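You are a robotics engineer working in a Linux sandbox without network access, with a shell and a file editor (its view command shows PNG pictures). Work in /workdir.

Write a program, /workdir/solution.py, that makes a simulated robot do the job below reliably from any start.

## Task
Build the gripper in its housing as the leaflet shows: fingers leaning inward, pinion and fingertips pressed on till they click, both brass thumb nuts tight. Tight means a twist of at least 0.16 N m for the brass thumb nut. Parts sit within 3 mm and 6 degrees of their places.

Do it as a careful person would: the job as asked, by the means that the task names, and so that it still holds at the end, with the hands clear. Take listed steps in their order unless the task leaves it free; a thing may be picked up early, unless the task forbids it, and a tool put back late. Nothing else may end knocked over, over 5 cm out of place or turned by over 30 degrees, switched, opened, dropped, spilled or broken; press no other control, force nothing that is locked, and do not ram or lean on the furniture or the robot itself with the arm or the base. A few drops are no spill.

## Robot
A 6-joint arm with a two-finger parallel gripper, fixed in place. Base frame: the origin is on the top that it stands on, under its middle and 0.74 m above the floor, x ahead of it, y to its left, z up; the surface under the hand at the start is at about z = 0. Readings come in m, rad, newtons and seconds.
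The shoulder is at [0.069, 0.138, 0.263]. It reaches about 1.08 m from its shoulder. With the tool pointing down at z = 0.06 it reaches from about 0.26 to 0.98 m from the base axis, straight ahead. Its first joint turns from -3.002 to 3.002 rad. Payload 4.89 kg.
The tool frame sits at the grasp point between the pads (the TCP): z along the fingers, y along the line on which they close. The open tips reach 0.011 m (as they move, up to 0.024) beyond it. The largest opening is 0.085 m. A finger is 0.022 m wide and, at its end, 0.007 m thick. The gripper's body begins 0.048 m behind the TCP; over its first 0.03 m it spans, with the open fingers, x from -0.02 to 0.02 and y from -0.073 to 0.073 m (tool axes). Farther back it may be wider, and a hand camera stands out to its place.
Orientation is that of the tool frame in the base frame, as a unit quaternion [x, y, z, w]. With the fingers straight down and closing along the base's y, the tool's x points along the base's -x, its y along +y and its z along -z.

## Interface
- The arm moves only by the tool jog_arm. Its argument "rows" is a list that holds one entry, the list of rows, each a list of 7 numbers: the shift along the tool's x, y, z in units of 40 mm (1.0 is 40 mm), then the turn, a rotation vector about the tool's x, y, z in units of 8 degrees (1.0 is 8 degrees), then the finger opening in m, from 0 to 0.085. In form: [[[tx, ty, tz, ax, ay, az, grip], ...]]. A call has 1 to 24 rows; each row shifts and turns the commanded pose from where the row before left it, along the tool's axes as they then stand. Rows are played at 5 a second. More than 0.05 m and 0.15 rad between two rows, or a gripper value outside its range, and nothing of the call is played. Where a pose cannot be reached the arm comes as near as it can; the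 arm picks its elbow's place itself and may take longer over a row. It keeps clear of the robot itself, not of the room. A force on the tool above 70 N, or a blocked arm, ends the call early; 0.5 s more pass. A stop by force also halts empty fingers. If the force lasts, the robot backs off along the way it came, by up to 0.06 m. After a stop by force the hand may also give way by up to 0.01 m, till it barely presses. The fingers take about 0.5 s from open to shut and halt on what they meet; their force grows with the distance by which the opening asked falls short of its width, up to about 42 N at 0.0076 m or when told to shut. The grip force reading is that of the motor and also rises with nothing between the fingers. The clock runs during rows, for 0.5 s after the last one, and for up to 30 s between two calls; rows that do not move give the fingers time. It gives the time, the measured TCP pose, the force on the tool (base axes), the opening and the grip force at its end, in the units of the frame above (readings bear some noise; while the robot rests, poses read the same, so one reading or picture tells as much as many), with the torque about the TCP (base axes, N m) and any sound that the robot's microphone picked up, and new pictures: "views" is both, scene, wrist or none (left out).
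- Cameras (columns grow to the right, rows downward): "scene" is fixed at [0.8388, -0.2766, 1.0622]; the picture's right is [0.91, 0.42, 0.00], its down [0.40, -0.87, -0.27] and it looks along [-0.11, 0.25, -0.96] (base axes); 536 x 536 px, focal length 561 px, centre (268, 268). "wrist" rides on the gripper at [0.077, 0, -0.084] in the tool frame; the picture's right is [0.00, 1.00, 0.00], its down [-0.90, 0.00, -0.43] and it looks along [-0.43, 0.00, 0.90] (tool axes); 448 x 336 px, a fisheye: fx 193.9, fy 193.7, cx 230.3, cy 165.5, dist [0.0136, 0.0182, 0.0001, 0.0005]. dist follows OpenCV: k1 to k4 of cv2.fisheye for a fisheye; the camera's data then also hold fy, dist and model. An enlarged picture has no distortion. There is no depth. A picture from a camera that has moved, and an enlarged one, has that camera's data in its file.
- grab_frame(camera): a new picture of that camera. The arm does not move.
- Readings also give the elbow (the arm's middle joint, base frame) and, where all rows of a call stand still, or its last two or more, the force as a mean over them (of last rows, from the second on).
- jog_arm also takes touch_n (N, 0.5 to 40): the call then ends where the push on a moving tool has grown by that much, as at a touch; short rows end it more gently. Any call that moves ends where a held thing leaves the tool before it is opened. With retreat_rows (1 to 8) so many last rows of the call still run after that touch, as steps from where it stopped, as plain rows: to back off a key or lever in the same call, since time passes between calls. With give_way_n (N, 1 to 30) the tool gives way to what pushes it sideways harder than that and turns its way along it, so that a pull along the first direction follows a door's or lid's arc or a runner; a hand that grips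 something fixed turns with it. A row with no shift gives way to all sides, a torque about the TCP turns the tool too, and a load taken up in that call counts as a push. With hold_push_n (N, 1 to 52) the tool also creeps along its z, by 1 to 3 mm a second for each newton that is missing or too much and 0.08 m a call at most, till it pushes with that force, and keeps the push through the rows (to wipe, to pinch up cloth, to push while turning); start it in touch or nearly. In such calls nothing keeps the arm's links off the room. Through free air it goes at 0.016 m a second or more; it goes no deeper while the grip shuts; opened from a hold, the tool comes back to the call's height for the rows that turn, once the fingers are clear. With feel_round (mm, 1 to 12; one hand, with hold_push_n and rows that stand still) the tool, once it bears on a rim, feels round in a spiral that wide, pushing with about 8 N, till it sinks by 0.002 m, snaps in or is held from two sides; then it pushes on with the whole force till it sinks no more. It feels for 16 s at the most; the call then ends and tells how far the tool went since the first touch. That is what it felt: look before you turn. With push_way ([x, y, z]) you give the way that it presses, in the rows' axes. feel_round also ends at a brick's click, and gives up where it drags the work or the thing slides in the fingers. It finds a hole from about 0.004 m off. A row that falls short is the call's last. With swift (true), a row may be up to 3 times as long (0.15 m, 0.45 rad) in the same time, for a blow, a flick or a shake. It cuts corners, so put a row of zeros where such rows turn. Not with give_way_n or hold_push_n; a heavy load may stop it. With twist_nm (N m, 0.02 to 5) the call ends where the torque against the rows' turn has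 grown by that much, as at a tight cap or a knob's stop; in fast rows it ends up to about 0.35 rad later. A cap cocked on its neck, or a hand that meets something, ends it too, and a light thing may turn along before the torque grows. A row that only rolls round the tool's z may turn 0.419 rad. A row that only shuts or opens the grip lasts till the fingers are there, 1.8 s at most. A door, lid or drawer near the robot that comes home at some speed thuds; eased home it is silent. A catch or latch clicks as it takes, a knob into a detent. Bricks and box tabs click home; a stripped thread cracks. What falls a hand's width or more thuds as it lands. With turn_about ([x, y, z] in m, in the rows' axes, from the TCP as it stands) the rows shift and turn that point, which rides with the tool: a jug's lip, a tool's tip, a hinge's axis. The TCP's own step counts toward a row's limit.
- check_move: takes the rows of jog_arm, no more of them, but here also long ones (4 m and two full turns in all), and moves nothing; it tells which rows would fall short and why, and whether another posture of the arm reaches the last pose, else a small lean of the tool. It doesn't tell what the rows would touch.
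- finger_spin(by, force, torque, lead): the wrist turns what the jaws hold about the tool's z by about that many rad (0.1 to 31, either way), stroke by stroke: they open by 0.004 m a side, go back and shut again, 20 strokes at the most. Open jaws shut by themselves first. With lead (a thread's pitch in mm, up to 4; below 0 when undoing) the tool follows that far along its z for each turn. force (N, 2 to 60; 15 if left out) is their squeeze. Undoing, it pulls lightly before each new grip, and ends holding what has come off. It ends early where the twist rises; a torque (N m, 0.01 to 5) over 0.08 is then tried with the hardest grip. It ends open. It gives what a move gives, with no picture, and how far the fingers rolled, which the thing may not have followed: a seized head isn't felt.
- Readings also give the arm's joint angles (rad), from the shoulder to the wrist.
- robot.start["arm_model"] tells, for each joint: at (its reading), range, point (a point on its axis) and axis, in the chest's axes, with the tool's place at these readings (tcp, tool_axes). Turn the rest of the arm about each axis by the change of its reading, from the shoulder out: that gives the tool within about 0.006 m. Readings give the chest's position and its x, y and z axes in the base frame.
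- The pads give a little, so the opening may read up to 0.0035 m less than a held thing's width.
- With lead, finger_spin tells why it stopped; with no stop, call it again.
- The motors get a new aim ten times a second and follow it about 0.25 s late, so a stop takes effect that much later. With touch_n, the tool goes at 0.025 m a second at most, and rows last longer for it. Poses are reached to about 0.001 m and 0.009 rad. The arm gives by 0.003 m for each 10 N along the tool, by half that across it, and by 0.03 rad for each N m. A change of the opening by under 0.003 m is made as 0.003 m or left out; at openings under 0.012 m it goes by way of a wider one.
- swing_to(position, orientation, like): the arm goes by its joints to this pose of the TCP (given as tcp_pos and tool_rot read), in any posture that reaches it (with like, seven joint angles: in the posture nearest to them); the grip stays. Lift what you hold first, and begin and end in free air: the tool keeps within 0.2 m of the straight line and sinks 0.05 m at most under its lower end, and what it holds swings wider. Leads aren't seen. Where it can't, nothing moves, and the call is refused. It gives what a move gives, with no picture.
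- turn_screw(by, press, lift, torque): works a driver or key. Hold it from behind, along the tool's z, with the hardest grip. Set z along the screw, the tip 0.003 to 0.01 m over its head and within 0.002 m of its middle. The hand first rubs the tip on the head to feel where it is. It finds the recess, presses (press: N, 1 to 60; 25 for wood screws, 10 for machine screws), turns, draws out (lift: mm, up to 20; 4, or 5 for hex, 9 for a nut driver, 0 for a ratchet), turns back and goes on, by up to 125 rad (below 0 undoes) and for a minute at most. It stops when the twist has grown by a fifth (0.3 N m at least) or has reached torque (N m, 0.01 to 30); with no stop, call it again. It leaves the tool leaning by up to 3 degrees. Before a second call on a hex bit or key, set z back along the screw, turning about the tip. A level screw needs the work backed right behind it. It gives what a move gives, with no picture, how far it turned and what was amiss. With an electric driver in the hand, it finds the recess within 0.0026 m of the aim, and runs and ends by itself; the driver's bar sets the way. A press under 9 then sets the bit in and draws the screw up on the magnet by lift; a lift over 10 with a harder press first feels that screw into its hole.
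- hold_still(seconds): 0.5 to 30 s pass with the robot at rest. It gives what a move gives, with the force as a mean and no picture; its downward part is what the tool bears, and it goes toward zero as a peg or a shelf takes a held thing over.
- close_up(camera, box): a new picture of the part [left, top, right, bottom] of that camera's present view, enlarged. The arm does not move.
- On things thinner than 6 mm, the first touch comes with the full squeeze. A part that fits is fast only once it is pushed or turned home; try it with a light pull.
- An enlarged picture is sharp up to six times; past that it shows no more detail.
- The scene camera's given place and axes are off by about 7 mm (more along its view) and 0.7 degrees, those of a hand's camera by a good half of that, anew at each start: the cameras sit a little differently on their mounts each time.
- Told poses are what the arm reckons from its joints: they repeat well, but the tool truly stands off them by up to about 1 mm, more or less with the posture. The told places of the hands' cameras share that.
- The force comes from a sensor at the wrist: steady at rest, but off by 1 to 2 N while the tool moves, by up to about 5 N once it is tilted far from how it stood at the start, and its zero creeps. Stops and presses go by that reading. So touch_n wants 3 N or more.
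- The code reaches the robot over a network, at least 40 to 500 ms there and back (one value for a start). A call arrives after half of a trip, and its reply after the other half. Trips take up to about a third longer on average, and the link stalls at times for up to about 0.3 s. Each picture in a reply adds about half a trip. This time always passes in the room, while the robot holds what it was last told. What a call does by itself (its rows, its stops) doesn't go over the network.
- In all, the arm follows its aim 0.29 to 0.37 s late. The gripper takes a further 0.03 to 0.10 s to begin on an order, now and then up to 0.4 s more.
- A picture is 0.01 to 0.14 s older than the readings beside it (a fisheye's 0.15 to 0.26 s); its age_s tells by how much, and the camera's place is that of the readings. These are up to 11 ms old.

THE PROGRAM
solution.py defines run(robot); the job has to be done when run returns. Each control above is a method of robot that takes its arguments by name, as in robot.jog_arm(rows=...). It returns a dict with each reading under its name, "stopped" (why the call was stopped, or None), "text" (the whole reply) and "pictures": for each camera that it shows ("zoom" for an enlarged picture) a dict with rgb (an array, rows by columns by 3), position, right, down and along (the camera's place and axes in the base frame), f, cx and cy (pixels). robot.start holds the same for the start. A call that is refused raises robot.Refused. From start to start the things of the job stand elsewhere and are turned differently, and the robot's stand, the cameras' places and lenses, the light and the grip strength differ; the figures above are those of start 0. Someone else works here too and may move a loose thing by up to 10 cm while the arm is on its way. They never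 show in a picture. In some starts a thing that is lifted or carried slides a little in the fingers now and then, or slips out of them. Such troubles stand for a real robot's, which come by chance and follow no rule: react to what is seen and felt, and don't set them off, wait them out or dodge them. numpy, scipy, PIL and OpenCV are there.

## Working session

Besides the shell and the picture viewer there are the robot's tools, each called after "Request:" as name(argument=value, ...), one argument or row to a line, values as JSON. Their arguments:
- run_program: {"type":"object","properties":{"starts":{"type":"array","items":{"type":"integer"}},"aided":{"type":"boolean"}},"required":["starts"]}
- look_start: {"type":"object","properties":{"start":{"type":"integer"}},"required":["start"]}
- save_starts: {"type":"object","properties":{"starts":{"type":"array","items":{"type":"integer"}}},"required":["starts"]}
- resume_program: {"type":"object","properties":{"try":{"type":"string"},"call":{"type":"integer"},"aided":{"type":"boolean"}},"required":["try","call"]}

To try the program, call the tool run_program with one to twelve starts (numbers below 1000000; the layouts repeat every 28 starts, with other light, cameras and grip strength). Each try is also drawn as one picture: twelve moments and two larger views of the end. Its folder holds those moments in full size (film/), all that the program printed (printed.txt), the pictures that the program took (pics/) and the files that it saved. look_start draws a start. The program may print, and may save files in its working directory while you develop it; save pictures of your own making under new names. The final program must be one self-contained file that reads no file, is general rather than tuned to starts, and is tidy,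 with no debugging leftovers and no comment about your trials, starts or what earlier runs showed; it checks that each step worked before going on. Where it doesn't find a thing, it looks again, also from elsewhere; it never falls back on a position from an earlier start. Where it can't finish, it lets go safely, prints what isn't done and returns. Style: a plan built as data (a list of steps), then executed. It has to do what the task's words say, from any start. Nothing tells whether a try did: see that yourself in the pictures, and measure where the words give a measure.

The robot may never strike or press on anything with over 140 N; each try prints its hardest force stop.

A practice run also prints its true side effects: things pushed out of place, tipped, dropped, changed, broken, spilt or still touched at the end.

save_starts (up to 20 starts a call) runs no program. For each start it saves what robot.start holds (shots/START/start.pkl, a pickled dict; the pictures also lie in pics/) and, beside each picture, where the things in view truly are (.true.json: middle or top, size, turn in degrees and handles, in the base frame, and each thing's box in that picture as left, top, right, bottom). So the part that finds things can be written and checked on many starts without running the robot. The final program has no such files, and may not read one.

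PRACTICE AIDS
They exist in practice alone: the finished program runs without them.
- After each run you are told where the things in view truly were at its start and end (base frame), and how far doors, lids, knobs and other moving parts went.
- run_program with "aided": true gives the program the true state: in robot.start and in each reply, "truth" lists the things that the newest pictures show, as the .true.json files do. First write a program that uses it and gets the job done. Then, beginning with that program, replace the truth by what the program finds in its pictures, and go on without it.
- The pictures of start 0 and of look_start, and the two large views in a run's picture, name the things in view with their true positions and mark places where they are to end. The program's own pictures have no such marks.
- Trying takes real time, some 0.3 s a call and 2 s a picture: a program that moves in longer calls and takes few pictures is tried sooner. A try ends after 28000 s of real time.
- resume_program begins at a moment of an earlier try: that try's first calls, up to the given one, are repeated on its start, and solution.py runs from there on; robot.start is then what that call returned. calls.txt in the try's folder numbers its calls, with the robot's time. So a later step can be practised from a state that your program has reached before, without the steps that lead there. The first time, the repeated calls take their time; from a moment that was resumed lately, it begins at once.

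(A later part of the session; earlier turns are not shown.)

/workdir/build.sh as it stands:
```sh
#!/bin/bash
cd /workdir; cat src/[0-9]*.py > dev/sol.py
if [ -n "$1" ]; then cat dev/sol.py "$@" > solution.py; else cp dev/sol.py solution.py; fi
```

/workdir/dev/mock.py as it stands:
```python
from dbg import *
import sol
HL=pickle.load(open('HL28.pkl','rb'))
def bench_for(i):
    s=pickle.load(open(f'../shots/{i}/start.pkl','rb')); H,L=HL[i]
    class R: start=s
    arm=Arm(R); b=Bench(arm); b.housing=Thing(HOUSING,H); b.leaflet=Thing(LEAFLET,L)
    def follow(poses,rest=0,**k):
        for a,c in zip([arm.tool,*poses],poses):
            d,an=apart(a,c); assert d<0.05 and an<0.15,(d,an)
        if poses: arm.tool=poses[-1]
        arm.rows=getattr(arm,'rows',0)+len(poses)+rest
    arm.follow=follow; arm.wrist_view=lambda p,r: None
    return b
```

```bash
cd /workdir && cat src/70_bench.py src/75_plan.py
```

```text
# ---------------------------------------------------------------- the bench

RIM = 0.08                              # the height of the housing's walls
SIGHT = unit(np.array([-0.2, 0, 1]))    # a line of sight past the fingers, in the tool frame
LEANS = [0, 0.2, *(size * 1j ** quarter for size in (0.4, 0.7) for quarter in np.arange(0, 4, 0.5))]
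SURVEY = [(way * x, y, 0) for way, y in ((1, -0.05), (-1, 0.13), (1, -0.23)) for x in np.linspace(-0.33, 0.33, 5)]
FAINT, LIKELY, CLEAR = 0.3, 0.42, 0.5   # the support for a part that may be there, up to one that is
SOUGHT = (FINGER, TIP, PINION, NUT, ROLLER, SERVO, RACK, COVER)


def overlap(a, b):
    inside = a.kind.shape.distance(apply(inv(a.pose) @ b.pose, b.kind.shape.cloud))
    return inside.min() < -1.5 * MM or norm(a.middle - b.middle) < 0.01


def likeliest(things, kind):
    return max((thing for thing in things if thing.kind is kind), key=lambda thing: thing.support, default=None)


class Bench:
    """What is known of the things on the bench, and the ways to look at them."""

    def __init__(self, arm):
        self.arm = arm
        self.housing = self.leaflet = self.held = None
        self.loose, self.fitted = [], []
        self.fallen = set()     # the kinds of which a part may lie any way up
        self.hints = []         # spots where such a part may lie askew
        self.barred = []

    @property
    def table(self):
        return self.housing.pose[2, 3]

    def fixed_bodies(self):
        return [thing.body for thing in (self.housing, self.leaflet, *self.fitted)] + [(NEXT_LEAFLET, self.housing.pose)]

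    def bodies(self, but=None):
        return self.fixed_bodies() + [thing.body for thing in self.loose if thing is not but]

    def room(self, but=None):
        return Room(self.housing.pose, self.bodies(but), self.barred)

    def travel(self, goal):
        """Take the tool to a pose by a clear way; where that is narrow, go slowly and stop at a touch."""
        arm, room, opening = self.arm, self.room(), max(self.arm.gap, self.arm.opening)
        poses = room.route(arm.aim, goal, opening, self.held)
        if poses is None:
            raise Trouble("there is no clear way for the arm")
        near = [room.clearance(pose, opening, self.held, -1, True) < 0.012 for pose in (arm.aim, *poses)]
        for narrow, leg in groupby(range(len(poses)), lambda i: near[i] or near[i + 1]):
            stopped = arm.follow([poses[i] for i in leg], rest=2, **{"touch_n": 12} if narrow else {})
            if stopped:
                raise Trouble(f"the arm stopped on its way: {stopped}")

    def sighting(self, point, distance, lean, roll):
        """The tool's pose that has the camera at this distance from the point.

        The lean is a complex number: radians away from the shoulder, and to the left.
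        """
        outward = unit((point - SHOULDER) * (1, 1, 0))
        along = -frame(turn=np.imag(lean) * outward + np.real(lean) * cross(outward, EZ))[:3, 2]
        tool = frame(point)
        for _ in range(3):
            tool = rolled(tool[:3, 3], along, roll)
            tool[:3, 3] = point - tool[:3, :3] @ (distance * SIGHT + self.arm.mount[:3, 3])
        return tool

    def face(self, points, distance, but=None, slant=0.0, unlike=()):
        """Take the camera to where it sees these points best: at about this slant, and unlike some earlier views."""
        arm, room, bodies, middle = self.arm, self.room(), self.bodies(but), points.mean(0)
        now = roll_of(arm.tool)

        def cost(tool):
            eye = apply(tool, arm.mount[:3, 3])
            way = unit(eye - middle)
            return (abs(np.arccos(way[2]) - slant) + 0.3 * tilt_of(tool) + 0.06 * abs(roll_of(tool) - now)
                    + 2 * hidden(eye, points, bodies).mean()
                    + 5 * sum(max(0, way @ unit(view.eye - middle) - 0.75) for view in unlike))

        for farther in (0, 0.05, 0.1, 0.15):
            tools = [self.sighting(middle, distance + farther, lean, roll)
                     for lean, roll in product(LEANS, np.linspace(-2.8, 2.8, 9))]
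            for tool in sorted((tool for tool in tools if arm_points(tool) is not None), key=cost):
                if room.clearance(tool, arm.gap, self.held) > 0.015:
                    return self.travel(tool)
        raise Trouble("the camera cannot get to look there")

    def get_to_know(self):
        self.arm.opening = WIDEST
        self.find_fixtures()
        self.calibrate()
        self.survey()

    def find_fixtures(self):
        """Find the housing and the leaflet behind it; if they do not show, lift the hand and use its camera too."""
        arm = self.arm
        for attempt in range(5):
            if attempt % 2:
                arm.rise(0.06, rest=2)
            view = arm.wrist_view(np.array([0.7, 0, 0]), 0.4) if attempt in (2, 4) else arm.scene_view()
            housing = find_housing(view)
            if housing.support >= 0.4:
                ways = [(pose, find_leaflet(view, pose)) for pose in (housing.pose, housing.pose @ spin(np.pi))]
                housing.pose, self.leaflet = max(ways, key=lambda way: support(view, HOUSING.shape, way[0]) + way[1].support)
                self.housing = housing
                return
        raise Trouble("the housing is not to be seen")

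    def calibrate(self):
        """Look at the housing from all round, to learn its true pose and that of the hand's camera."""
        arm, housing, room = self.arm, self.housing, self.room()
        leaflet = inv(housing.pose) @ self.leaflet.pose
        views = []
        for lean, roll in ((0, -2.4), (0.4, -1.6), (0, -0.8), (-0.3, 0), (0, 0.8), (0.4, 1.6), (0, 2.4)):
            middle = apply(housing.pose, (0, 0, 0.07))
            tool = self.sighting(middle, 0.24, lean, roll)
            if room.clearance(tool, arm.gap) < 0.015:
                continue
            self.travel(tool)
            views.append(arm.wrist_view(middle, 0.09))
            if len(views) == 1:
                facing = spin(turn_of(housing.pose)[2])
                housing.pose = match(views[0], HOUSING, middle * (1, 1, 0), 0.045, [facing], 10 * DEG).pose
        housing.pose, arm.mount_error = fit_housing_and_mount(views, housing.pose)
        self.leaflet.pose = housing.pose @ leaflet

    def notice(self, view, least=FAINT):
        """Bring the list of loose parts up to date with a picture; those in full view need the least support."""
        view = bare = view.among(self.fixed_bodies())

        def in_full_view(thing):
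            return bare.shows(apply(thing.pose, thing.kind.shape.cloud)).mean() > 0.9

        for thing in filter(in_full_view, self.loose):
            thing.pose = fit_pose(thing.kind.shape, [view], thing.pose, ON_TABLE, 3 * MM)
            thing.support = likeness(view, thing.kind, thing.pose)
        view = view.among([thing.body for thing in self.loose if thing.support >= CLEAR])
        for kind in SOUGHT:
            rests = kind.rests if kind in self.fallen else kind.rests[:kind.usual]
            for spot in spots_for(view, kind, self.table):
                x, y, _ = apply(inv(self.housing.pose), spot)
                if -0.53 < x < 0.47 and abs(y) < WALL:
                    thing = match(view, kind, spot, 0.015 + 0.2 * kind.shape.radius, rests)
                    if self.enter(thing) and thing.support >= CLEAR:
                        view = view.among([thing.body])
                    elif kind in self.fallen:
                        self.hints.append(replace(thing, pose=frame(spot) @ kind.rests[0]))
        self.loose = [thing for thing in self.loose if thing.support >= least or not in_full_view(thing)]

    def enter(self, thing):
        """Add a part to the loose ones, unless something likelier has its place."""
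        if thing.support < FAINT or overlap(self.housing, thing):
            return False
        rivals = [other for other in self.loose if overlap(thing, other)]
        if any(other.support > thing.support for other in rivals):
            return False
        self.loose = [other for other in self.loose if other not in rivals] + [thing]
        return True

    def look_over(self, point):
        with suppress(Trouble):
            self.face(point[None], 0.27)
            self.notice(self.arm.wrist_view(point, 0.135))

    def survey(self, shift=(0, 0, 0), until=None):
        """Look over the table round the housing, if wanted only till a part of some kind is seen."""
        for spot in SURVEY:
            self.look_over(apply(self.housing.pose, np.add(spot, shift)))
            if any(thing.kind is until and thing.support >= CLEAR for thing in self.loose):
                return

    def inspect(self, guess, slant=0.3):
        """Look closely at a part and its neighbours; gives the part as it really lies (or None), and the picture."""
        kind, radius, facing = guess.kind, guess.kind.shape.radius, guess.pose[:3, 2]
        self.face(apply(guess.pose, kind.shape.skin[::8]), 0.2, guess, slant)
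        self.notice(self.arm.wrist_view(guess.middle, 0.11), LIKELY)
        guess = min((thing for thing in self.loose if thing.kind is kind and norm(thing.middle - guess.middle) < 0.03),
                    key=lambda thing: norm(thing.middle - guess.middle), default=guess)
        self.loose = [thing for thing in self.loose if thing is not guess]
        sure = [thing.body for thing in self.loose if thing.support >= CLEAR and not overlap(thing, guess)]
        view = self.arm.wrist_view(guess.middle, radius + 0.02).among(self.fixed_bodies() + sure)
        thing = match(view, kind, np.r_[guess.middle[:2], self.table], 0.01 + 0.1 * radius, kind.rests, thorough=True)
        return self.accept(thing, CLEAR, facing), view

    def accept(self, thing, least, facing):
        """The part, now listed in place of whatever was thought to lie there; None if its support is too small."""
        if thing.support < least:
            return None
        thing.suppose_facing(facing)
        self.loose = [other for other in self.loose if not overlap(thing, other)] + [thing]
        return thing

    def misfit(self, thing):
        """How far a part is from just touching the table or other things."""
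        room = Room(self.housing.pose, self.fixed_bodies() + [other.body for other in self.loose if not overlap(thing, other)])
        return abs(min(room.gap_to(*thing.body), room.height_of(*thing.body)))

    def study(self, kind, point, rise=None):
        """Look from three sides for a part that may lie any way: on the table, or within some rise of a point."""
        radius, views = kind.shape.radius, []
        if rise is None:
            point, rise = np.r_[point[:2], self.table + 0.004 + radius / 2], radius / 2
        aside = 0.008 + 0.5 * radius
        for slant in (0, 0.55, 0.55):
            self.face(point[None], 0.23, slant=slant, unlike=views)
            views.append(self.arm.wrist_view(point, radius + aside + 0.6 * rise).among(self.fixed_bodies()))
        thing = match_askew(views, kind, guesses_askew(views, kind, point, (aside, aside, rise)), self.misfit)
        return self.accept(thing, LIKELY, EZ), views[0]

    def spots_on_housing(self, kind):
        """Points on the housing where a part of this kind may lie: its colour, where no such part belongs."""
        top = apply(self.housing.pose, (0, 0, RIM + 0.005))
        self.face(top[None], 0.25)
        view = self.arm.wrist_view(top, 0.135)
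        alike = [thing.body for thing in self.fitted if thing.kind.colour == kind.colour]
        colour = "yellow" if kind is NUT else kind.colour   # steel glares like brass
        evidence = (view.colours[colour] & ~view.colours["black"] & ~view.cover_mask(alike + view.blockers, 2)
                    & view.cover_mask([self.housing.body], 0 if kind.colour == "grey" else 12))
        return [view.point_at(pixel, top[2])
                for pixel in clusters(evidence, 2 * kind.shape.radius / view.pixel_size(top), 0.04, 2)]

    def sightings(self, kind, left):
        """Close looks at ever less likely places for a part; each gives the part (or None) and a picture."""
        if left:
            yield self.inspect(left)
            yield self.study(kind, left.middle)
        for shift, slant in ((None, 0.3), ((0, 0, 0), 0.5), ((-0.1, 0.08, 0), 0), ((0.08, -0.06, 0), 0.6)):
            if shift:
                self.survey(shift, until=kind)
                self.fallen.add(kind)
            if kind in self.fallen:
                for spot in self.spots_on_housing(kind):
                    yield self.study(kind, spot, 0.035)
            for _ in range(5):
                if guess := likeliest(self.loose, kind):
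                    yield self.inspect(guess, slant)
            for _ in range(3):
                if hint := likeliest(self.hints, kind):
                    self.hints = [other for other in self.hints if norm(other.middle - hint.middle) > 0.03]
                    yield self.study(kind, hint.middle)

    def find(self, kind, left=None):
        """A loose part of this kind and a close picture of it; if one was just left somewhere, that one."""
        for thing, view in self.sightings(kind, left):
            if thing:
                return thing, view
        raise Trouble(f"no {kind.name} is to be seen")


# ---------------------------------------------------------------- the plan

@dataclass
class Step:
    """One part to put in. Places are in millimetres and degrees, in the housing's frame."""

    name: str
    kind: Kind
    at: tuple
    yaw: float
    depth: float                    # how high over its place it can first meet something
    fixing: str = "lay"             # lay, click or screw
    rests: float = 0                # how high over its place it rests until it is fixed
    meets: str = None               # the earlier step whose part it has to line up with
    meets_at: tuple = (0, 0, 0)     # and where, in its own frame


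PLAN = [
    Step("servo", SERVO, (0, 0, 32.2), 0, 14.5),
    Step("pinion", PINION, (0, 0, 70.3), 0, 6, "click", 1.3, "servo"),
    Step("first rack", RACK, (-53, 0, 70.1), 0, 10, meets="pinion", meets_at=(53, -18, 0)),
    Step("second rack", RACK, (53, 0, 70.1), 180, 10, meets="pinion", meets_at=(53, -18, 0)),
    Step("cover plate", COVER, (0, 0, 80), 0, 12.5),
    Step("first thumb nut", NUT, (0, 46, 85), 0, 7.7, "screw", 5.7),
    Step("second thumb nut", NUT, (0, -46, 85), 0, 7.7, "screw", 5.7),
    Step("first finger", FINGER, (-53, 0, 78.1), 0, 24.5, meets="first rack"),
    Step("second finger", FINGER, (53, 0, 78.1), 180, 24.5, meets="second rack"),
    Step("first fingertip", TIP, (-43, 0, 134), 0, 8.5, "click", 3.2, "first finger"),
    Step("second fingertip", TIP, (43, 0, 134), 0, 8.5, "click", 3.2, "second finger"),
]
```

```bash
cd /workdir && cat src/80_work.py src/90_run.py; cat dev/log.py dev/brief.sh dev/stats.sh dev/lint.py
```

```text
# ---------------------------------------------------------------- handling the parts

SQUEEZE = 8 * MM    # the opening asked falls short of the width by this much
PITCH = 1 * MM      # of the studs' thread
TIGHT = 0.25        # N m, well over the least that counts as tight

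# How far a pose may be off in a fit: three shifts and three turns.
NEARLY_KNOWN = (MM, MM, MM, 0.1 * DEG, 0.1 * DEG, 0.3 * DEG)
ABOUT_TO_TAKE = (3 * MM, 3 * MM, 0.5 * MM, 1e-5, 1e-5, 5 * DEG)
HELD = (0.5 * MM, 0.2 * MM, 0.5 * MM, 0.03 * DEG, 0.05 * DEG, 0.2 * DEG)
SLID = (0.5 * MM, 0.2 * MM, 3 * MM, 0.03 * DEG, 3 * DEG, 0.2 * DEG)
PUT_IN = (2 * MM, 2 * MM, 2 * MM, 0.1 * DEG, 0.1 * DEG, 2 * DEG)
ASKEW = (4 * MM, 4 * MM, 4 * MM, 5 * DEG, 5 * DEG, 5 * DEG)


def pose_in_hand(view, shape, known, tool):
    """The pose of a held part: the known one, unless the picture speaks clearly for a slide, likeliest downward."""
    options = [(1, known), (1, fit_pose(shape, [view], known, HELD, MM, tool, MM))]
    downward = tool @ frame(turn=np.arctan2(-tool[2, 0], -tool[2, 2]) * EY)
    for x, z in product((0, -2.5 * MM, 2.5 * MM), np.arange(-2.5, 11, 2.5) * MM):
        pose = fit_pose(shape, [view], frame(downward[:3, :3] @ (x, 0, z)) @ known, SLID, 1.5 * MM, downward, MM)
        options.append(((0.55 if x else 0.65) - 6 * apart(pose, known)[0], pose))
    return max(options, key=lambda option: option[0] * support(view, shape, option[1]))[1]


class Hand:
    """Takes parts, carries them and sets them down."""

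    def __init__(self, bench):
        self.bench, self.arm = bench, bench.arm
        self.grip = None

    @property
    def carried(self):
        """The held part, with its pose in the base frame."""
        return Thing(self.bench.held.kind, self.arm.tool @ self.bench.held.pose)

    def tool_for(self, pose):
        return pose @ inv(self.bench.held.pose)

    def is_holding(self):
        return -4 * MM < self.arm.gap - self.grip.width < 2.5 * MM

    def fetch(self, thing, view, seat):
        """Take a part so that it can go on its seat, first moving it to a better place if need be."""
        bench, kind = self.bench, thing.kind
        for _ in range(7):
            grip, way = next_move(thing, seat, bench.room(but=thing))
            self.take(thing, grip, view)
            if way is None:
                return
            thing, view = bench.find(kind, self.set_down(way))
        raise Trouble(f"the {kind.name} does not come to lie handy")

    def take(self, thing, grip, top_view):
        bench, arm, kind = self.bench, self.arm, thing.kind
        arm.opening, self.grip = grip.wide, grip
        bench.barred.append(grip.tool_for(thing.pose))
        bench.travel(raised(grip.tool_for(thing.pose), HOVER))
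        view = arm.wrist_view(thing.middle, kind.shape.radius + 0.012).among(bench.bodies(but=thing))
        poses = [fit_pose(kind.shape, views, thing.pose, ABOUT_TO_TAKE, reach * MM)
                 for views, reach in (([top_view, view], 1.5), ([view], 1.5), ([view], 3))]
        pose = max(poses, key=lambda pose: support(view, kind.shape, pose) + 0.15 * (pose is poses[0]))
        if support(view, kind.shape, pose) < 0.35:
            raise Trouble(f"the {kind.name} is not where it was")
        if arm.move(grip.tool_for(pose), rest=1, touch_n=8):
            raise Trouble(f"the hand met something on its way to the {kind.name}")
        arm.set_fingers(max(0, grip.width - SQUEEZE))
        if not self.is_holding():
            raise Trouble(f"the fingers did not close on the {kind.name}")
        bench.loose.remove(thing)
        bench.barred.clear()
        hold = grip.hold.copy()
        hold[[0, 2], 3] = (inv(arm.tool) @ pose)[[0, 2], 3]
        bench.held = Thing(kind, hold)
        if arm.rise(HOVER, rest=1):
            raise Trouble(f"the {kind.name} did not come up")
        self.see_held()

    def see_held(self):
        """Learn from a picture how the part lies in the fingers, also if it has slid."""
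        arm, held, shape = self.arm, self.bench.held, self.bench.held.kind.shape
        if not self.is_holding():
            raise Trouble(f"the {held.kind.name} has left the fingers")
        view = arm.wrist_view(self.carried.middle, shape.radius + 0.01).among(self.bench.fixed_bodies())
        pose = pose_in_hand(view, shape, self.carried.pose, arm.tool)
        held.pose, held.support = inv(arm.tool) @ pose, support(view, shape, pose)
        if held.support < 0.3:
            raise Trouble(f"it is not clear how the {held.kind.name} lies in the fingers")

    def let_go(self, opening):
        """Open the fingers; gives the part as it was left."""
        thing = self.carried
        self.arm.set_fingers(opening)
        self.bench.held = None
        return thing

    def set_down(self, way):
        """Set the held part on the table; gives it as a loose part."""
        bench, arm, kind = self.bench, self.arm, self.bench.held.kind
        pose, thing = way.pose, way.outcome(kind)
        bench.travel(self.tool_for(raised(pose, CRUISE)))
        bench.notice(arm.wrist_view(thing.middle, 0.08).among([self.carried.body]), LIKELY)
        room = bench.room()
        if min(room.gap_to(*thing.body), room.gap_to(hand_solid(round(self.grip.wide / MM)), self.tool_for(pose))) < 0:
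            raise Trouble(f"the spot for the {kind.name} is taken")
        bench.travel(self.tool_for(raised(pose, 0.025)))
        self.see_held()
        arm.move(self.tool_for(raised(pose, 8 * MM)), touch_n=5)
        arm.move(self.tool_for(raised(pose, -4 * MM)), step=2 * MM, touch_n=3)
        if self.carried.middle[2] - Thing(kind, pose).middle[2] > 6 * MM:
            raise Trouble(f"something is in the way of the {kind.name}")
        self.let_go(self.grip.wide)
        bench.loose.append(thing)
        arm.rise(HOVER)
        return thing

    def put_aside(self):
        """Set the held part down on a free spot."""
        bench, kind, room = self.bench, self.bench.held.kind, self.bench.room()
        grip = replace(self.grip, hold=bench.held.pose)
        spots = free_spots(room, self.carried.middle * (1, 1, 0), kind.shape.radius)
        way = best_way_down(kind, grip)
        way = way and next(places_for(way, grip, spots, room), None)
        if way is None:
            raise Trouble(f"there is no place to set the {kind.name} down")
        self.set_down(way)

    def recover(self):
        """After a mishap: get clear, and be rid of what is held, or look where it may have fallen."""
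        bench, arm = self.bench, self.arm
        arm.follow([], rest=2)
        lost = bench.held and not self.is_holding() and self.carried
        if lost:
            bench.fallen.add(lost.kind)
            bench.held = None
        if not bench.held and self.grip:
            arm.set_fingers(max(arm.opening, self.grip.loose))
        if arm.tool[2, 3] < bench.table + 0.2:
            arm.move(within_reach(raised(arm.tool, HOVER)), touch_n=15)
        if lost:
            bench.look_over(np.r_[lost.middle[:2], bench.table])
        elif bench.held:
            self.put_aside()

    def withdraw(self):
        """End with empty fingers, high over the work; what is still held is first lowered till it bears."""
        arm = self.arm
        with suppress(Trouble):
            if self.bench.held:
                arm.rise(self.bench.table - arm.tool[2, 3], touch_n=4)
                self.let_go(self.grip.wide)
            arm.move(within_reach(raised(arm.tool, max(0, 0.3 - arm.tool[2, 3]))))


class Builder:
    """Carries out the steps of the plan."""

    def __init__(self, bench):
        self.bench, self.arm, self.hand = bench, bench.arm, Hand(bench)
        self.done = {}          # for each step: where its part was meant to go, and the part
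        self.misplaced = None   # a part that lies wrongly in the housing, and a picture of it

    def carry_out(self, step):
        bench, hand = self.bench, self.hand
        place = bench.housing.pose @ frame(np.multiply(step.at, MM), step.yaw * DEG * EZ)
        found, self.misplaced = self.misplaced or bench.find(step.kind), None
        hand.fetch(*found, place)
        _, twin = best_seat(step.kind, hand.grip, place, bench.room()) or (0, None)
        if twin is None:
            raise Trouble(f"the hand has no room to put the {step.name} in")
        seat = self.leeway(step, place) @ twin
        self.arm.clicked = False
        seen = self.enter(step, seat)
        if step.fixing == "screw":
            fixed = self.screw(self.height_over(seen))
        else:
            fixed = step.fixing == "lay" or self.press(seen)
        thing = hand.let_go(max(self.arm.gap, hand.grip.loose))
        thing.pose = seat if step.fixing == "screw" else seat @ inv(seen) @ thing.pose
        self.confirm(step, thing, twin, fixed)

    def leeway(self, step, place):
        """The shift by which the part that this one has to meet lies off its own place."""
        if not step.meets:
            return np.eye(4)
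        meant, other = self.done[step.meets]
        point = apply(place, np.multiply(step.meets_at, MM))
        return frame((apply(other.pose @ inv(meant), point) - point) * (1, 1, 0))

    def housing_shift(self, view, thing):
        """How far the housing seems to be off its known pose in a picture that also shows this part."""
        housing = self.bench.housing.pose
        view = view.among([other.body for other in (*self.bench.fitted, thing)])
        return fit_pose(HOUSING.shape, [view], housing, NEARLY_KNOWN, 1.5 * MM) @ inv(housing)

    def housing_view(self):
        return self.arm.wrist_view(apply(self.bench.housing.pose, (0, 0, 0.07)), 0.085)

    def height_over(self, seat):
        return self.hand.carried.pose[2, 3] - seat[2, 3]

    def line_up(self, step, seat):
        """Bring the held part to just over its seat; gives the seat as the camera sees it from there."""
        bench, arm, hand, corners = self.bench, self.arm, self.hand, step.kind.shape.corners
        bench.travel(hand.tool_for(raised(seat, max(step.depth * MM, bench.table + RIM - seat[2, 3]) + 0.018)))
        for tries in range(5):
            hand.see_held()
            if tries < 2:
                seen = self.housing_shift(self.housing_view(), hand.carried) @ seat
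            goal = raised(seen, (step.depth + 3) * MM)
            off = apply(hand.carried.pose, corners) - apply(goal, corners)
            if tries and norm(off[:, :2], axis=1).max() < (0.35 + 0.1 * tries) * MM:
                break
            tool = part_way(arm.tool, hand.tool_for(goal), 0.7 if tries and abs(off).max() < 1.5 * MM else 1)
            above = raised(tool, max(4 * MM, off[:, 2].mean()))
            if arm.move(above, above, tool, rest=2, touch_n=5):
                raise Trouble(f"the {step.name} met something over its place")
        return seen

    def enter(self, step, seat):
        """Lower the held part till it rests in its place; push a tight fit on, and feel round on a rim."""
        arm, hand = self.arm, self.hand
        caught = (step.rests + min(2.5, (step.depth - step.rests) / 2)) * MM
        for width in (2, 3.5):
            seen = self.line_up(step, seat)
            arm.move(hand.tool_for(raised(seen, -4 * MM)), step=2 * MM, touch_n=4)
            pushes = [{}] * (step.fixing == "click") + [{"feel_round": width}]
            for push in pushes:
                if self.height_over(seen) > caught and not arm.clicked:
                    self.push(12, **push)
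            if not hand.is_holding():
                raise Trouble(f"the {step.name} has left the fingers")
            if self.height_over(seen) < caught or arm.clicked:
                return seen
            arm.rise(0.012)
        raise Trouble(f"the {step.name} does not go in")

    def push(self, *forces, **feeling):
        """Push along the tool with these forces in turn, till something clicks; then ease off."""
        arm = self.arm
        for force in forces:
            if not arm.clicked:
                arm.follow([], rest=3, hold_push_n=force, **feeling)
        arm.follow([], rest=3, hold_push_n=2)

    def press(self, seat):
        """Push the held part till it clicks, and take back what the push has shifted it sideways."""
        arm = self.arm
        if not arm.clicked:
            self.push(10, 14, 18, 22, 25)
        off = (self.hand.carried.pose - seat)[:3, 3] * (1, 1, 0)
        if arm.clicked and norm(off) > 0.8 * MM:
            arm.move(frame(-off) @ arm.tool, rest=2, touch_n=8)
        return arm.clicked

    def press_from_above(self, thing):
        """Push on top of a part with shut fingers till it clicks."""
        arm, shape = self.arm, thing.kind.shape
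        top = apply(thing.pose, shape.corners[:, 2].max() * EZ)
        tool = rolled(top + finger_reach(0) * EZ, -EZ, roll_of(arm.tool))
        arm.opening = 0
        self.bench.travel(raised(tool, 0.02))
        arm.move(raised(tool, -4 * MM), step=3 * MM, touch_n=4)
        self.push(15, 25, 35)
        return arm.clicked

    def screw(self, height):
        """Turn the nut between the fingers down its stud, by about this height; tells whether it came tight."""
        arm = self.arm
        level = arm.tool[2, 3]
        lowest = level - max(height, 0) - 1.5 * MM
        while level > lowest + 0.1 * MM:
            by = min(31, 2 * np.pi * (level - lowest) / PITCH)
            reply = arm.call("finger_spin", by=by, force=20, torque=TIGHT, lead=PITCH / MM)
            arm.aim, arm.opening = arm.tool, arm.gap
            if reply["stopped"]:
                return "twist" in reply["stopped"]
            level -= max(reply["fingers rolled"], 1) / (2 * np.pi) * PITCH
            if abs(level - arm.tool[2, 3]) > 0.7 * MM:
                arm.rise(level - arm.tool[2, 3], rest=1)
        return False

    def regrip(self, thing):
        """Bring the open fingers round a part in the housing again, as they held it before."""
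        bench, arm, grip = self.bench, self.arm, self.hand.grip
        arm.opening = grip.loose
        bench.travel(raised(grip.tool_for(thing.pose), 0.025))
        if arm.move(grip.tool_for(thing.pose), rest=1, touch_n=8):
            raise Trouble(f"the hand met something on its way back to the {thing.kind.name}")

    def screw_on(self, thing, place):
        """Go back to a nut that is on its stud, and turn it further."""
        self.regrip(thing)
        return self.screw(thing.pose[2, 3] - place[2, 3])

    def shift(self, thing, place):
        """Go back to a part that is in but off to one side, and slide it to its place."""
        arm, grip = self.arm, self.hand.grip
        self.regrip(thing)
        arm.set_fingers(grip.width - SQUEEZE)
        arm.move(grip.tool_for(raised(place, (thing.pose - place)[2, 3])), rest=2, touch_n=10)
        arm.set_fingers(grip.loose)
        thing.pose = arm.tool @ grip.hold

    def measure(self, thing):
        """Draw back from a part in the housing and look at it from two sides; gives the picture from above."""
        bench, arm, shape = self.bench, self.arm, thing.kind.shape
        arm.rise(0.03, rest=2)
        bench.loose.append(thing)
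        views = []
        for from_above in (False, True):
            if from_above:
                bench.face(apply(thing.pose, shape.skin[::8]), 0.17, but=thing)
            shift = self.housing_shift(self.housing_view(), thing)
            views.append(arm.wrist_view(thing.middle, shape.radius + 0.01).moved(inv(shift)).among(bench.fixed_bodies()))
        bench.loose.remove(thing)

        def borne_out(pose):
            return np.mean([support(view, shape, pose) for view in views])

        poses = [fit_pose(shape, views, raised(thing.pose, up * MM), PUT_IN, 1.5 * MM) for up in (0, 3)]
        if max(map(borne_out, poses)) < 0.45:
            poses += [fit_pose(shape, views, raised(thing.pose, up * MM), ASKEW, 5 * MM) for up in (0, 5, 10)]
        thing.pose = max(poses, key=borne_out)
        thing.support = borne_out(thing.pose)
        return views[-1]

    def confirm(self, step, thing, place, fixed):
        """Check that the part sits in its place and is fixed, and see to what lacks; else have it taken out."""
        bench, pressed = self.bench, False
        for remedies_left in (3, 2, 1, 0):
            view = self.measure(thing)
            if thing.support < 0.3 and not self.arm.clicked:
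                bench.fallen.add(step.kind)
                raise Trouble(f"the {step.name} is not to be seen in the housing")
            off = inv(place) @ thing.pose
            aside, turned = norm(off[:2, 3]), tilt_of(off) if step.kind.fold > 2 else norm(turn_of(off))
            in_line = aside < (1.8 if remedies_left > 1 else 2.7) * MM and turned < 4 * DEG
            if fixed and (in_line and off[2, 3] < 2 * MM or self.arm.clicked and not remedies_left):
                bench.fitted.append(thing)
                self.done[step.name] = place, thing
                return
            bench.loose.append(thing)
            astray = aside > 5 * MM or turned > 8 * DEG or off[2, 3] > (step.rests + 2) * MM
            if not remedies_left or astray and not self.arm.clicked or pressed:
                break
            with suppress(Trouble):
                if not in_line:
                    self.shift(thing, place)
                elif step.fixing == "screw":
                    fixed = self.screw_on(thing, place)
                elif step.fixing == "click":
                    fixed = self.press_from_above(thing)
                    pressed = not fixed and off[2, 3] < 0.7 * step.rests * MM
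            bench.loose.remove(thing)
        if not astray:
            thing.suppose_facing(-EZ)
        self.misplaced = thing, view
        raise Trouble(f"the {step.name} does not sit right")


# ---------------------------------------------------------------- the job

MISHAPS = (Trouble, ValueError, IndexError, cv2.error)    # the others come of pictures with nothing to go by


def persist(action, recover, attempts):
    """Do something, recovering from trouble between the attempts; the last trouble is passed on."""
    for attempts_left in reversed(range(attempts)):
        try:
            return action()
        except MISHAPS as trouble:
            print(f"Trouble: {trouble}.")
            recover()
            if not attempts_left:
                raise


def run(robot):
    bench = Bench(Arm(robot))
    builder = Builder(bench)
    try:
        persist(bench.get_to_know, lambda: None, 2)
        for step in PLAN:
            persist(lambda: builder.carry_out(step), lambda: persist(builder.hand.recover, lambda: None, 3), 6)
            print(f"The {step.name} is in.")
    except MISHAPS:
        print("Not done:", ", ".join(step.name for step in PLAN if step.name not in builder.done))
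    builder.hand.withdraw()


# ---- dev logging
import pickle, time, base64
np.set_printoptions(precision=2, suppress=True, linewidth=170)
LOG, CHECK, TAG = [], {}, ['']
ALLK = {k.name: k for k in (*SOUGHT, HOUSING, LEAFLET)}
class Counted:
    def __init__(self, robot, n=0):
        self.r, self.n, self.start, self.Refused, self.t = robot, n, robot.start, robot.Refused, 0
    def __getattr__(self, name):
        def f(**k):
            self.n += 1
            r = getattr(self.r, name)(**k)
            self.t = r.get('time_s', self.t); self.last = r
            if name not in ('jog_arm', 'close_up', 'grab_frame') or r['stopped'] or r.get('heard') or 'hold_push_n' in k or VERBOSE[0]:
                extra = {a: b for a, b in r.items() if a not in ('stopped', 'text', 'pictures', 'time_s', 'tcp_pos', 'tool_rot', 'force', 'torque', 'finger_gap', 'grasp_force', 'joint angles', 'elbow', 'chest position', 'chest axes', 'truth') and not a.startswith(('joints allow', 'stopped in'))}
                if name != 'close_up': print(f'   #{self.n} {name}', {a: b for a, b in k.items() if a != 'rows'}, '|', str(r['stopped']).split('; the commanded')[0], '|', extra, 'z %.1f' % (r['tcp_pos'][2] * 1000), 'F', r['force'], 'gap %.1f' % (r['finger_gap'] * 1000))
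            return r
        return f
VERBOSE = [False]
import builtins, sys as _s, traceback as _tb
def print(*a, **k):
    builtins.print(*a, **k)
    if a and str(a[0]).startswith('Trouble') and _s.exc_info()[0] is not Trouble: builtins.print('BUG', _tb.format_exc()[-700:])
_wv = Arm.wrist_view
def _logged(self, point, radius):
    import sys
    v = _wv(self, point, radius)
    f = sys._getframe(1); tag = f.f_code.co_name + '<' + f.f_back.f_code.co_name.replace('g', '', f.f_back.f_code.co_name == 'g')
    LOG.append(dict(rgb=v.rgb, camera=v.camera, focal=v.focal, centre=v.centre + 0.5, tool=self.tool, gap=self.gap, t=self.robot.t, n=self.robot.n, tag=tag, step=TAG[0]))
    return v
Arm.wrist_view = _logged
def six(p): return np.r_[p[:3, 3] / MM, turn_of(p) / DEG]
def pack(t): return t and (t.kind.name, t.pose, t.support)
def unpack(t): return t and Thing(ALLK[t[0]], t[1], t[2])
def checkpoint(w, name):
    b, a = w.bench, w.arm
    CHECK[name] = pickle.dumps(dict(n=a.robot.n, housing=pack(b.housing), leaflet=pack(b.leaflet), held=pack(b.held), loose=[pack(t) for t in b.loose],
        seats={k: (s, pack(t)) for k, (s, t) in w.done.items()}, fallen=[k.name for k in b.fallen], grip=w.hand.grip and vars(w.hand.grip),
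        arm={k: v for k, v in vars(a).items() if k not in ('robot', 'lens')}, lens={**a.lens, 'rgb': np.zeros((336, 448, 0))}))
    print(f'== {name} call {a.robot.n} t {a.robot.t} cpu {time.process_time():.0f}')
def restore(robot, blob):
    c = pickle.loads(base64.b64decode(blob))
    a = Arm.__new__(Arm); vars(a).update(c['arm']); a.robot = Counted(robot, c['n']); a.lens = c['lens']
    b = Bench(a); w = Builder(b)
    b.housing, b.leaflet, b.held, b.loose = unpack(c['housing']), unpack(c['leaflet']), unpack(c['held']), [unpack(t) for t in c['loose']]
    w.done = {k: (s, unpack(t)) for k, (s, t) in c['seats'].items()}; b.fitted = [t for _, t in w.done.values()]
    b.fallen = {ALLK[k] for k in c['fallen']}; w.hand.grip = c['grip'] and Grip(**c['grip'])
    return w
def dump(**k):
    pickle.dump(dict(views=LOG, check=CHECK, **k), open('log.pkl', 'wb'))
def after(cls, name):
    def deco(f):
        orig = getattr(cls, name)
        def g(self, *a, **k):
            pre = self.bench.held.pose if name == 'see_held' else None
            r = orig(self, *a, **k)
            try: f(self, r, *a[:f.__code__.co_argcount - 2 - (name == 'see_held')], **({'pre': pre} if name == 'see_held' else {}))
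            except Exception as e: print('HOOK', name, repr(e))
            return r
        setattr(cls, name, g)
    return deco
@after(Hand, 'see_held')
def _(self, r, pre):
    h = self.bench.held; LOG[-1].update(kind=h.kind.name, before=pre, after=h.pose)
    if apart(h.pose,pre)[0]>0.8*MM or apart(h.pose,pre)[1]>DEG: print('   SLID', np.r_[(h.pose - pre)[:3, 3] / MM, turn_of(h.pose @ inv(pre)) / DEG], 'q %.2f gap %.1f' % (h.support, self.arm.gap / MM), 'pic', len(LOG) - 1)
@after(Hand, 'take')
def _(self, r, thing, grip, view):
    h = self.bench.held; pass
    print('   took w%.0f tilt %.0f' % (grip.width / MM, tilt_of(self.arm.tool) / DEG), np.r_[(h.pose - grip.hold)[:3, 3] / MM, turn_of(h.pose @ inv(grip.hold)) / DEG], 'q %.2f gap %.1f' % (h.support, self.arm.gap / MM), 'pic', len(LOG) - 1)
@after(Builder, 'line_up')
def _(self, seen, step, seat): print('   lined', six(inv(seen) @ self.hand.carried.pose), 'seen', six(inv(seat) @ seen)[:3], 'pic', len(LOG) - 1)
@after(Builder, 'enter')
def _(self, seen, step, seat): self.seat = inv(self.leeway(step, self.bench.housing.pose @ frame(np.multiply(step.at, MM), step.yaw * DEG * EZ))) @ seat; print('   entered', six(inv(seen) @ self.hand.carried.pose))
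@after(Builder, 'press')
def _(self, r, seen): print('   pressed', r, six(inv(seen) @ self.hand.carried.pose)[:3])
@after(Builder, 'screw')
def _(self, r, seen): print('   screwed', r, '%.1f' % (seen / MM))
@after(Builder, 'measure')
def _(self, r, t): LOG[-1].update(found=pack(t)); print('   measured', six(inv(self.seat) @ t.pose), 'q %.2f' % t.support, 'pic', len(LOG) - 1)
@after(Bench, 'inspect')
def _(self, r, guess):
    t = r[0]; LOG[-1].update(found=pack(t))
    print('   inspect', guess.kind.name, 'q %.2f' % guess.support, '->', t and '%.2f %s up %.2f' % (t.support, (t.middle / MM).round(), t.pose[2, 2]), 'pic', len(LOG) - 1)
def show_loose(b):
    print('loose:', '; '.join('%s %.2f (%.0f %.0f)' % (t.kind.name[-5:], t.support, *t.middle[:2] / MM) for t in b.loose if t.kind is not ROLLER))
@after(Bench, 'calibrate')
def _(self, r): print('housing', six(self.housing.pose), 'mount', six(self.arm.mount_error))
_co = Builder.carry_out
def _carry(self, step):
    if step.name in self.done: return
    if len(self.done) >= globals().get('UPTO', 99): return
    TAG[0] = step.name
    if not CHECK: show_loose(self.bench)
    if step.name not in CHECK: checkpoint(self, step.name)
    return _co(self, step)
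Builder.carry_out = _carry
_run, _B = run, Builder
def run(robot):
    import sys, io, traceback
    g = globals(); keep = []; out, buf = sys.stdout, io.StringIO(); sys.stdout = buf
    try:
        if 'BLOB' in g:
            w = restore(robot, BLOB); keep.append(w); w.bench.get_to_know = lambda: None
            if 'SLIPPED' in g:
                kind = PLAN[len(w.done)].kind; w.arm.robot.n = SLIPPED; w.arm.note(robot.start); w.arm.aim = w.arm.tool
                w.bench.loose.remove(max((t for t in w.bench.loose if t.kind is kind), key=lambda t: t.support))
                w.bench.held = Thing(kind, frame()); w.hand.grip = Grip(frame(), 0.03, 0.04, 0); w.hand.recover()
            g['Arm'], g['Bench'], g['Builder'] = (lambda r: w.arm), (lambda a: w.bench), (lambda b: w)
            _run(robot)
        else:
            g['Builder'] = lambda b: keep.append(_B(b)) or keep[0]
            _run(Counted(robot))
    except Exception: print('CRASH', traceback.format_exc()[-900:])
    finally:
        sys.stdout = out; open('full.txt', 'w').write(buf.getvalue())
        print('\n'.join(l for l in buf.getvalue().split('\n') if not l.startswith(('   ', '==', 'The ', 'loose', 'housing')) or 'SLID' in l)[-1200:], 'done', len(keep[0].done))
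        b = keep[0].bench
        dump(H=b.housing and b.housing.pose, L=b.leaflet and b.leaflet.pose, E=b.arm.mount_error)
@after(Bench, 'study')
def _(self, r, kind, point):
    t = r[0]; LOG[-1].update(study=(kind.name, point), found=pack(t), fitted=[pack(t) for t in self.fitted], loose=[pack(x) for x in self.loose if x is not t])
    print('   study', kind.name, (point / MM).round(), '->', t and '%.2f %s up %s' % (t.support, (t.middle / MM).round(), t.pose[2, :3]), 'pic', len(LOG) - 1, 'cpu %.0f' % time.process_time())
#!/bin/bash
grep -v "^The \|^loose\|jog_arm {'touch_n': [34]}\|hold_push_n': \(2\|1[0248]\|2[25]\)}.*| None | {'mean force': [^h]*$\|lined\|entered\|finger_spin\|^housing" /workdir/runs/$1*/full.txt | sed 's/\[[-0-9. ]*\] q 0/q 0/; s/ cpu.*//; s/; the commanded.*//' | cut -c1-150
#!/bin/bash
# clicks, nut stops, worst measured offsets
for d in /workdir/runs/$1*; do echo "$(basename $d): snaps $(grep -c "'heard': 'snap'" $d/full.txt) twist $(grep -c 'twist at the wrist rose' $d/full.txt) other-heard $(grep -o "'heard': '[a-z, ]*'" $d/full.txt | grep -v snap | sort | uniq -c | tr -s ' \n' ' ') feel $(grep -c feel_round $d/full.txt) pressedFalse $(grep -c 'pressed False' $d/full.txt) measured $(grep -c measured $d/full.txt) minq $(grep measured $d/full.txt | grep -o 'q 0.[0-9]*' | sort | head -1) took $(grep -c took $d/full.txt) $(grep took $d/full.txt | grep -o 'q 0.[0-9]*' | sort | head -2 | tr '\n' ' ') inspect $(grep -o -- '-> 0.[0-9]*' $d/full.txt | sort | head -2| tr '\n' ' ') None $(grep -c -- '-> None' $d/full.txt) study $(grep -c '   study' $d/full.txt)"; done
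import ast,builtins,sys,symtable
src=open('/workdir/dev/sol.py').read(); top=symtable.symtable(src,'s','exec')
defined={s.get_name() for s in top.get_symbols() if s.is_assigned() or s.is_imported() or s.is_namespace()}|set(dir(builtins))
def walk(t):
    for s in t.get_symbols():
        if s.is_global() and s.is_referenced() and s.get_name() not in defined: print('undefined',t.get_name(),s.get_name())
    for c in t.get_children(): walk(c)
walk(top)
import re,collections
tree=ast.parse(src); words=collections.Counter(re.findall(r'\w+',src))
for n in ast.walk(tree):
    if isinstance(n,(ast.FunctionDef,ast.ClassDef)) and words[n.name]<2 and not n.name.startswith('__') and n.name!='run': print('unused',n.name)
for n in defined-set(dir(builtins)):
    if words[n]<2 and n!='run': print('unused',n)
attrs={n.attr for n in ast.walk(tree) if isinstance(n,ast.Attribute) and isinstance(n.ctx,ast.Store)}
loads={n.attr for n in ast.walk(tree) if isinstance(n,ast.Attribute) and isinstance(n.ctx,ast.Load)}
print('stored only',attrs-loads)
funcs={n.name for n in ast.walk(tree) if isinstance(n,ast.FunctionDef)}|{n.target.id for n in ast.walk(tree) if isinstance(n,ast.AnnAssign)}
own=('self','arm','bench','hand','room','view','grip','step','thing','kind','shape','builder','held')
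print('unknown attr',{n.attr for n in ast.walk(tree) if isinstance(n,ast.Attribute) and (getattr(n.value,'id',None) in own or getattr(n.value,'attr',None) in own)}-attrs-funcs)
print('long',[i+1 for i,l in enumerate(src.split('\n')) if len(l)>120], 'lines',src.count('\n'))
```

```bash
cd /workdir && ./build.sh && python dev/lint.py && awk 'length>120 {print FILENAME": "FNR": "$0}' src/*.py; cat dev/ed.py; cat dev/t8.py | head -60
```

```text
stored only set()
unknown attr set()
long [405, 723, 728, 1389, 1458, 1549, 1951] lines 2025
src/20_kinds.py: 99: NUT = Kind("thumb nut", nut_shape(), "brass", [((0, 0, 10), EX, 21.7)], [((0, 0, 7.5), EX, 21.7), ((0, 0, 6.5), EZ, 13.1)], 32)
src/30_vision.py: 303:         shifts = (points - view.eye)[:, :2] * ((view.eye - near)[2] / (view.eye - points)[:, 2:]) - (near - view.eye)[:2]
src/30_vision.py: 308:         scores = sum(grain.scores(frame(near, yaw * EZ) @ leaning, 110)[lookup] for grain, lookup in zip(grains, lookups))
src/70_bench.py: 36:         return [thing.body for thing in (self.housing, self.leaflet, *self.fitted)] + [(NEXT_LEAFLET, self.housing.pose)]
src/70_bench.py: 105:                 housing.pose, self.leaflet = max(ways, key=lambda way: support(view, HOUSING.shape, way[0]) + way[1].support)
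src/70_bench.py: 196:         room = Room(self.housing.pose, self.fixed_bodies() + [other.body for other in self.loose if not overlap(thing, other)])
src/80_work.py: 316:             views.append(arm.wrist_view(thing.middle, shape.radius + 0.01).moved(inv(shift)).among(bench.fixed_bodies()))
def sub(f,a,b,n=1):
    f='/workdir/src/'+[x for x in __import__('os').listdir('/workdir/src') if x.startswith(str(f).zfill(2))][0]
    s=open(f).read(); assert s.count(a)>=1,(f,a); assert n==0 or s.count(a)==1,('many',f,a); open(f,'w').write(s.replace(a,b))
def between(f,a,b,new):
    f='/workdir/src/'+[x for x in __import__('os').listdir('/workdir/src') if x.startswith(str(f).zfill(2))][0]
    s=open(f).read(); i=s.index(a); j=s.index(b,i+1) if b else len(s); open(f,'w').write(s[:i]+new+s[j:])
from mock import *
off=int(sys.argv[1])
for i in [int(a) for a in sys.argv[2:]] or range(28):
    b=bench_for(i); H=b.housing.pose; t=time.time()
    b.loose=[true_thing(x,off if x['name']=='fingertip' else 0) for x in truth(i) if x['name'] in NAME and x['name']!='roller']
    for th in b.loose: th.pose[2,3]+=H[2,3]
    out=[]
    for n,st in enumerate(PLAN):
        kind=st.kind; seat=H@frame(np.array(st.at)*MM,st.yaw*DEG*EZ)
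        c=[x for x in b.loose if x.kind is kind]
        if not c: out.append(kind.name[-3:]+'?'); continue
        th=c[0]; room=b.room(th); s=kind.name[-3:]
        for k in range(4):
            try: g,p=next_move(th,seat,room)
            except Trouble as e: s+='FAIL'; break
            gap=min(room.gap_to(hand_solid(round(g.wide/MM)),raised(g.tool_for(th.pose),h),.06) for h in (0,.025,.05))/MM
            if gap<5: s+='[%.1f]'%gap
            if p is None: s+='(%d)'%(g.width*1000); break
            s+='>%d/%d'%(round(tilt_of(g.tool_for(th.pose))/DEG),round(tilt_of(g.tool_for(p.pose))/DEG)); th.pose=p.outcome(kind).pose
        b.loose.remove(th); b.fitted.append(Thing(kind,seat)); out.append(s)
    print(i,' '.join(out),'%.0fs'%(time.time()-t),flush=True)
```

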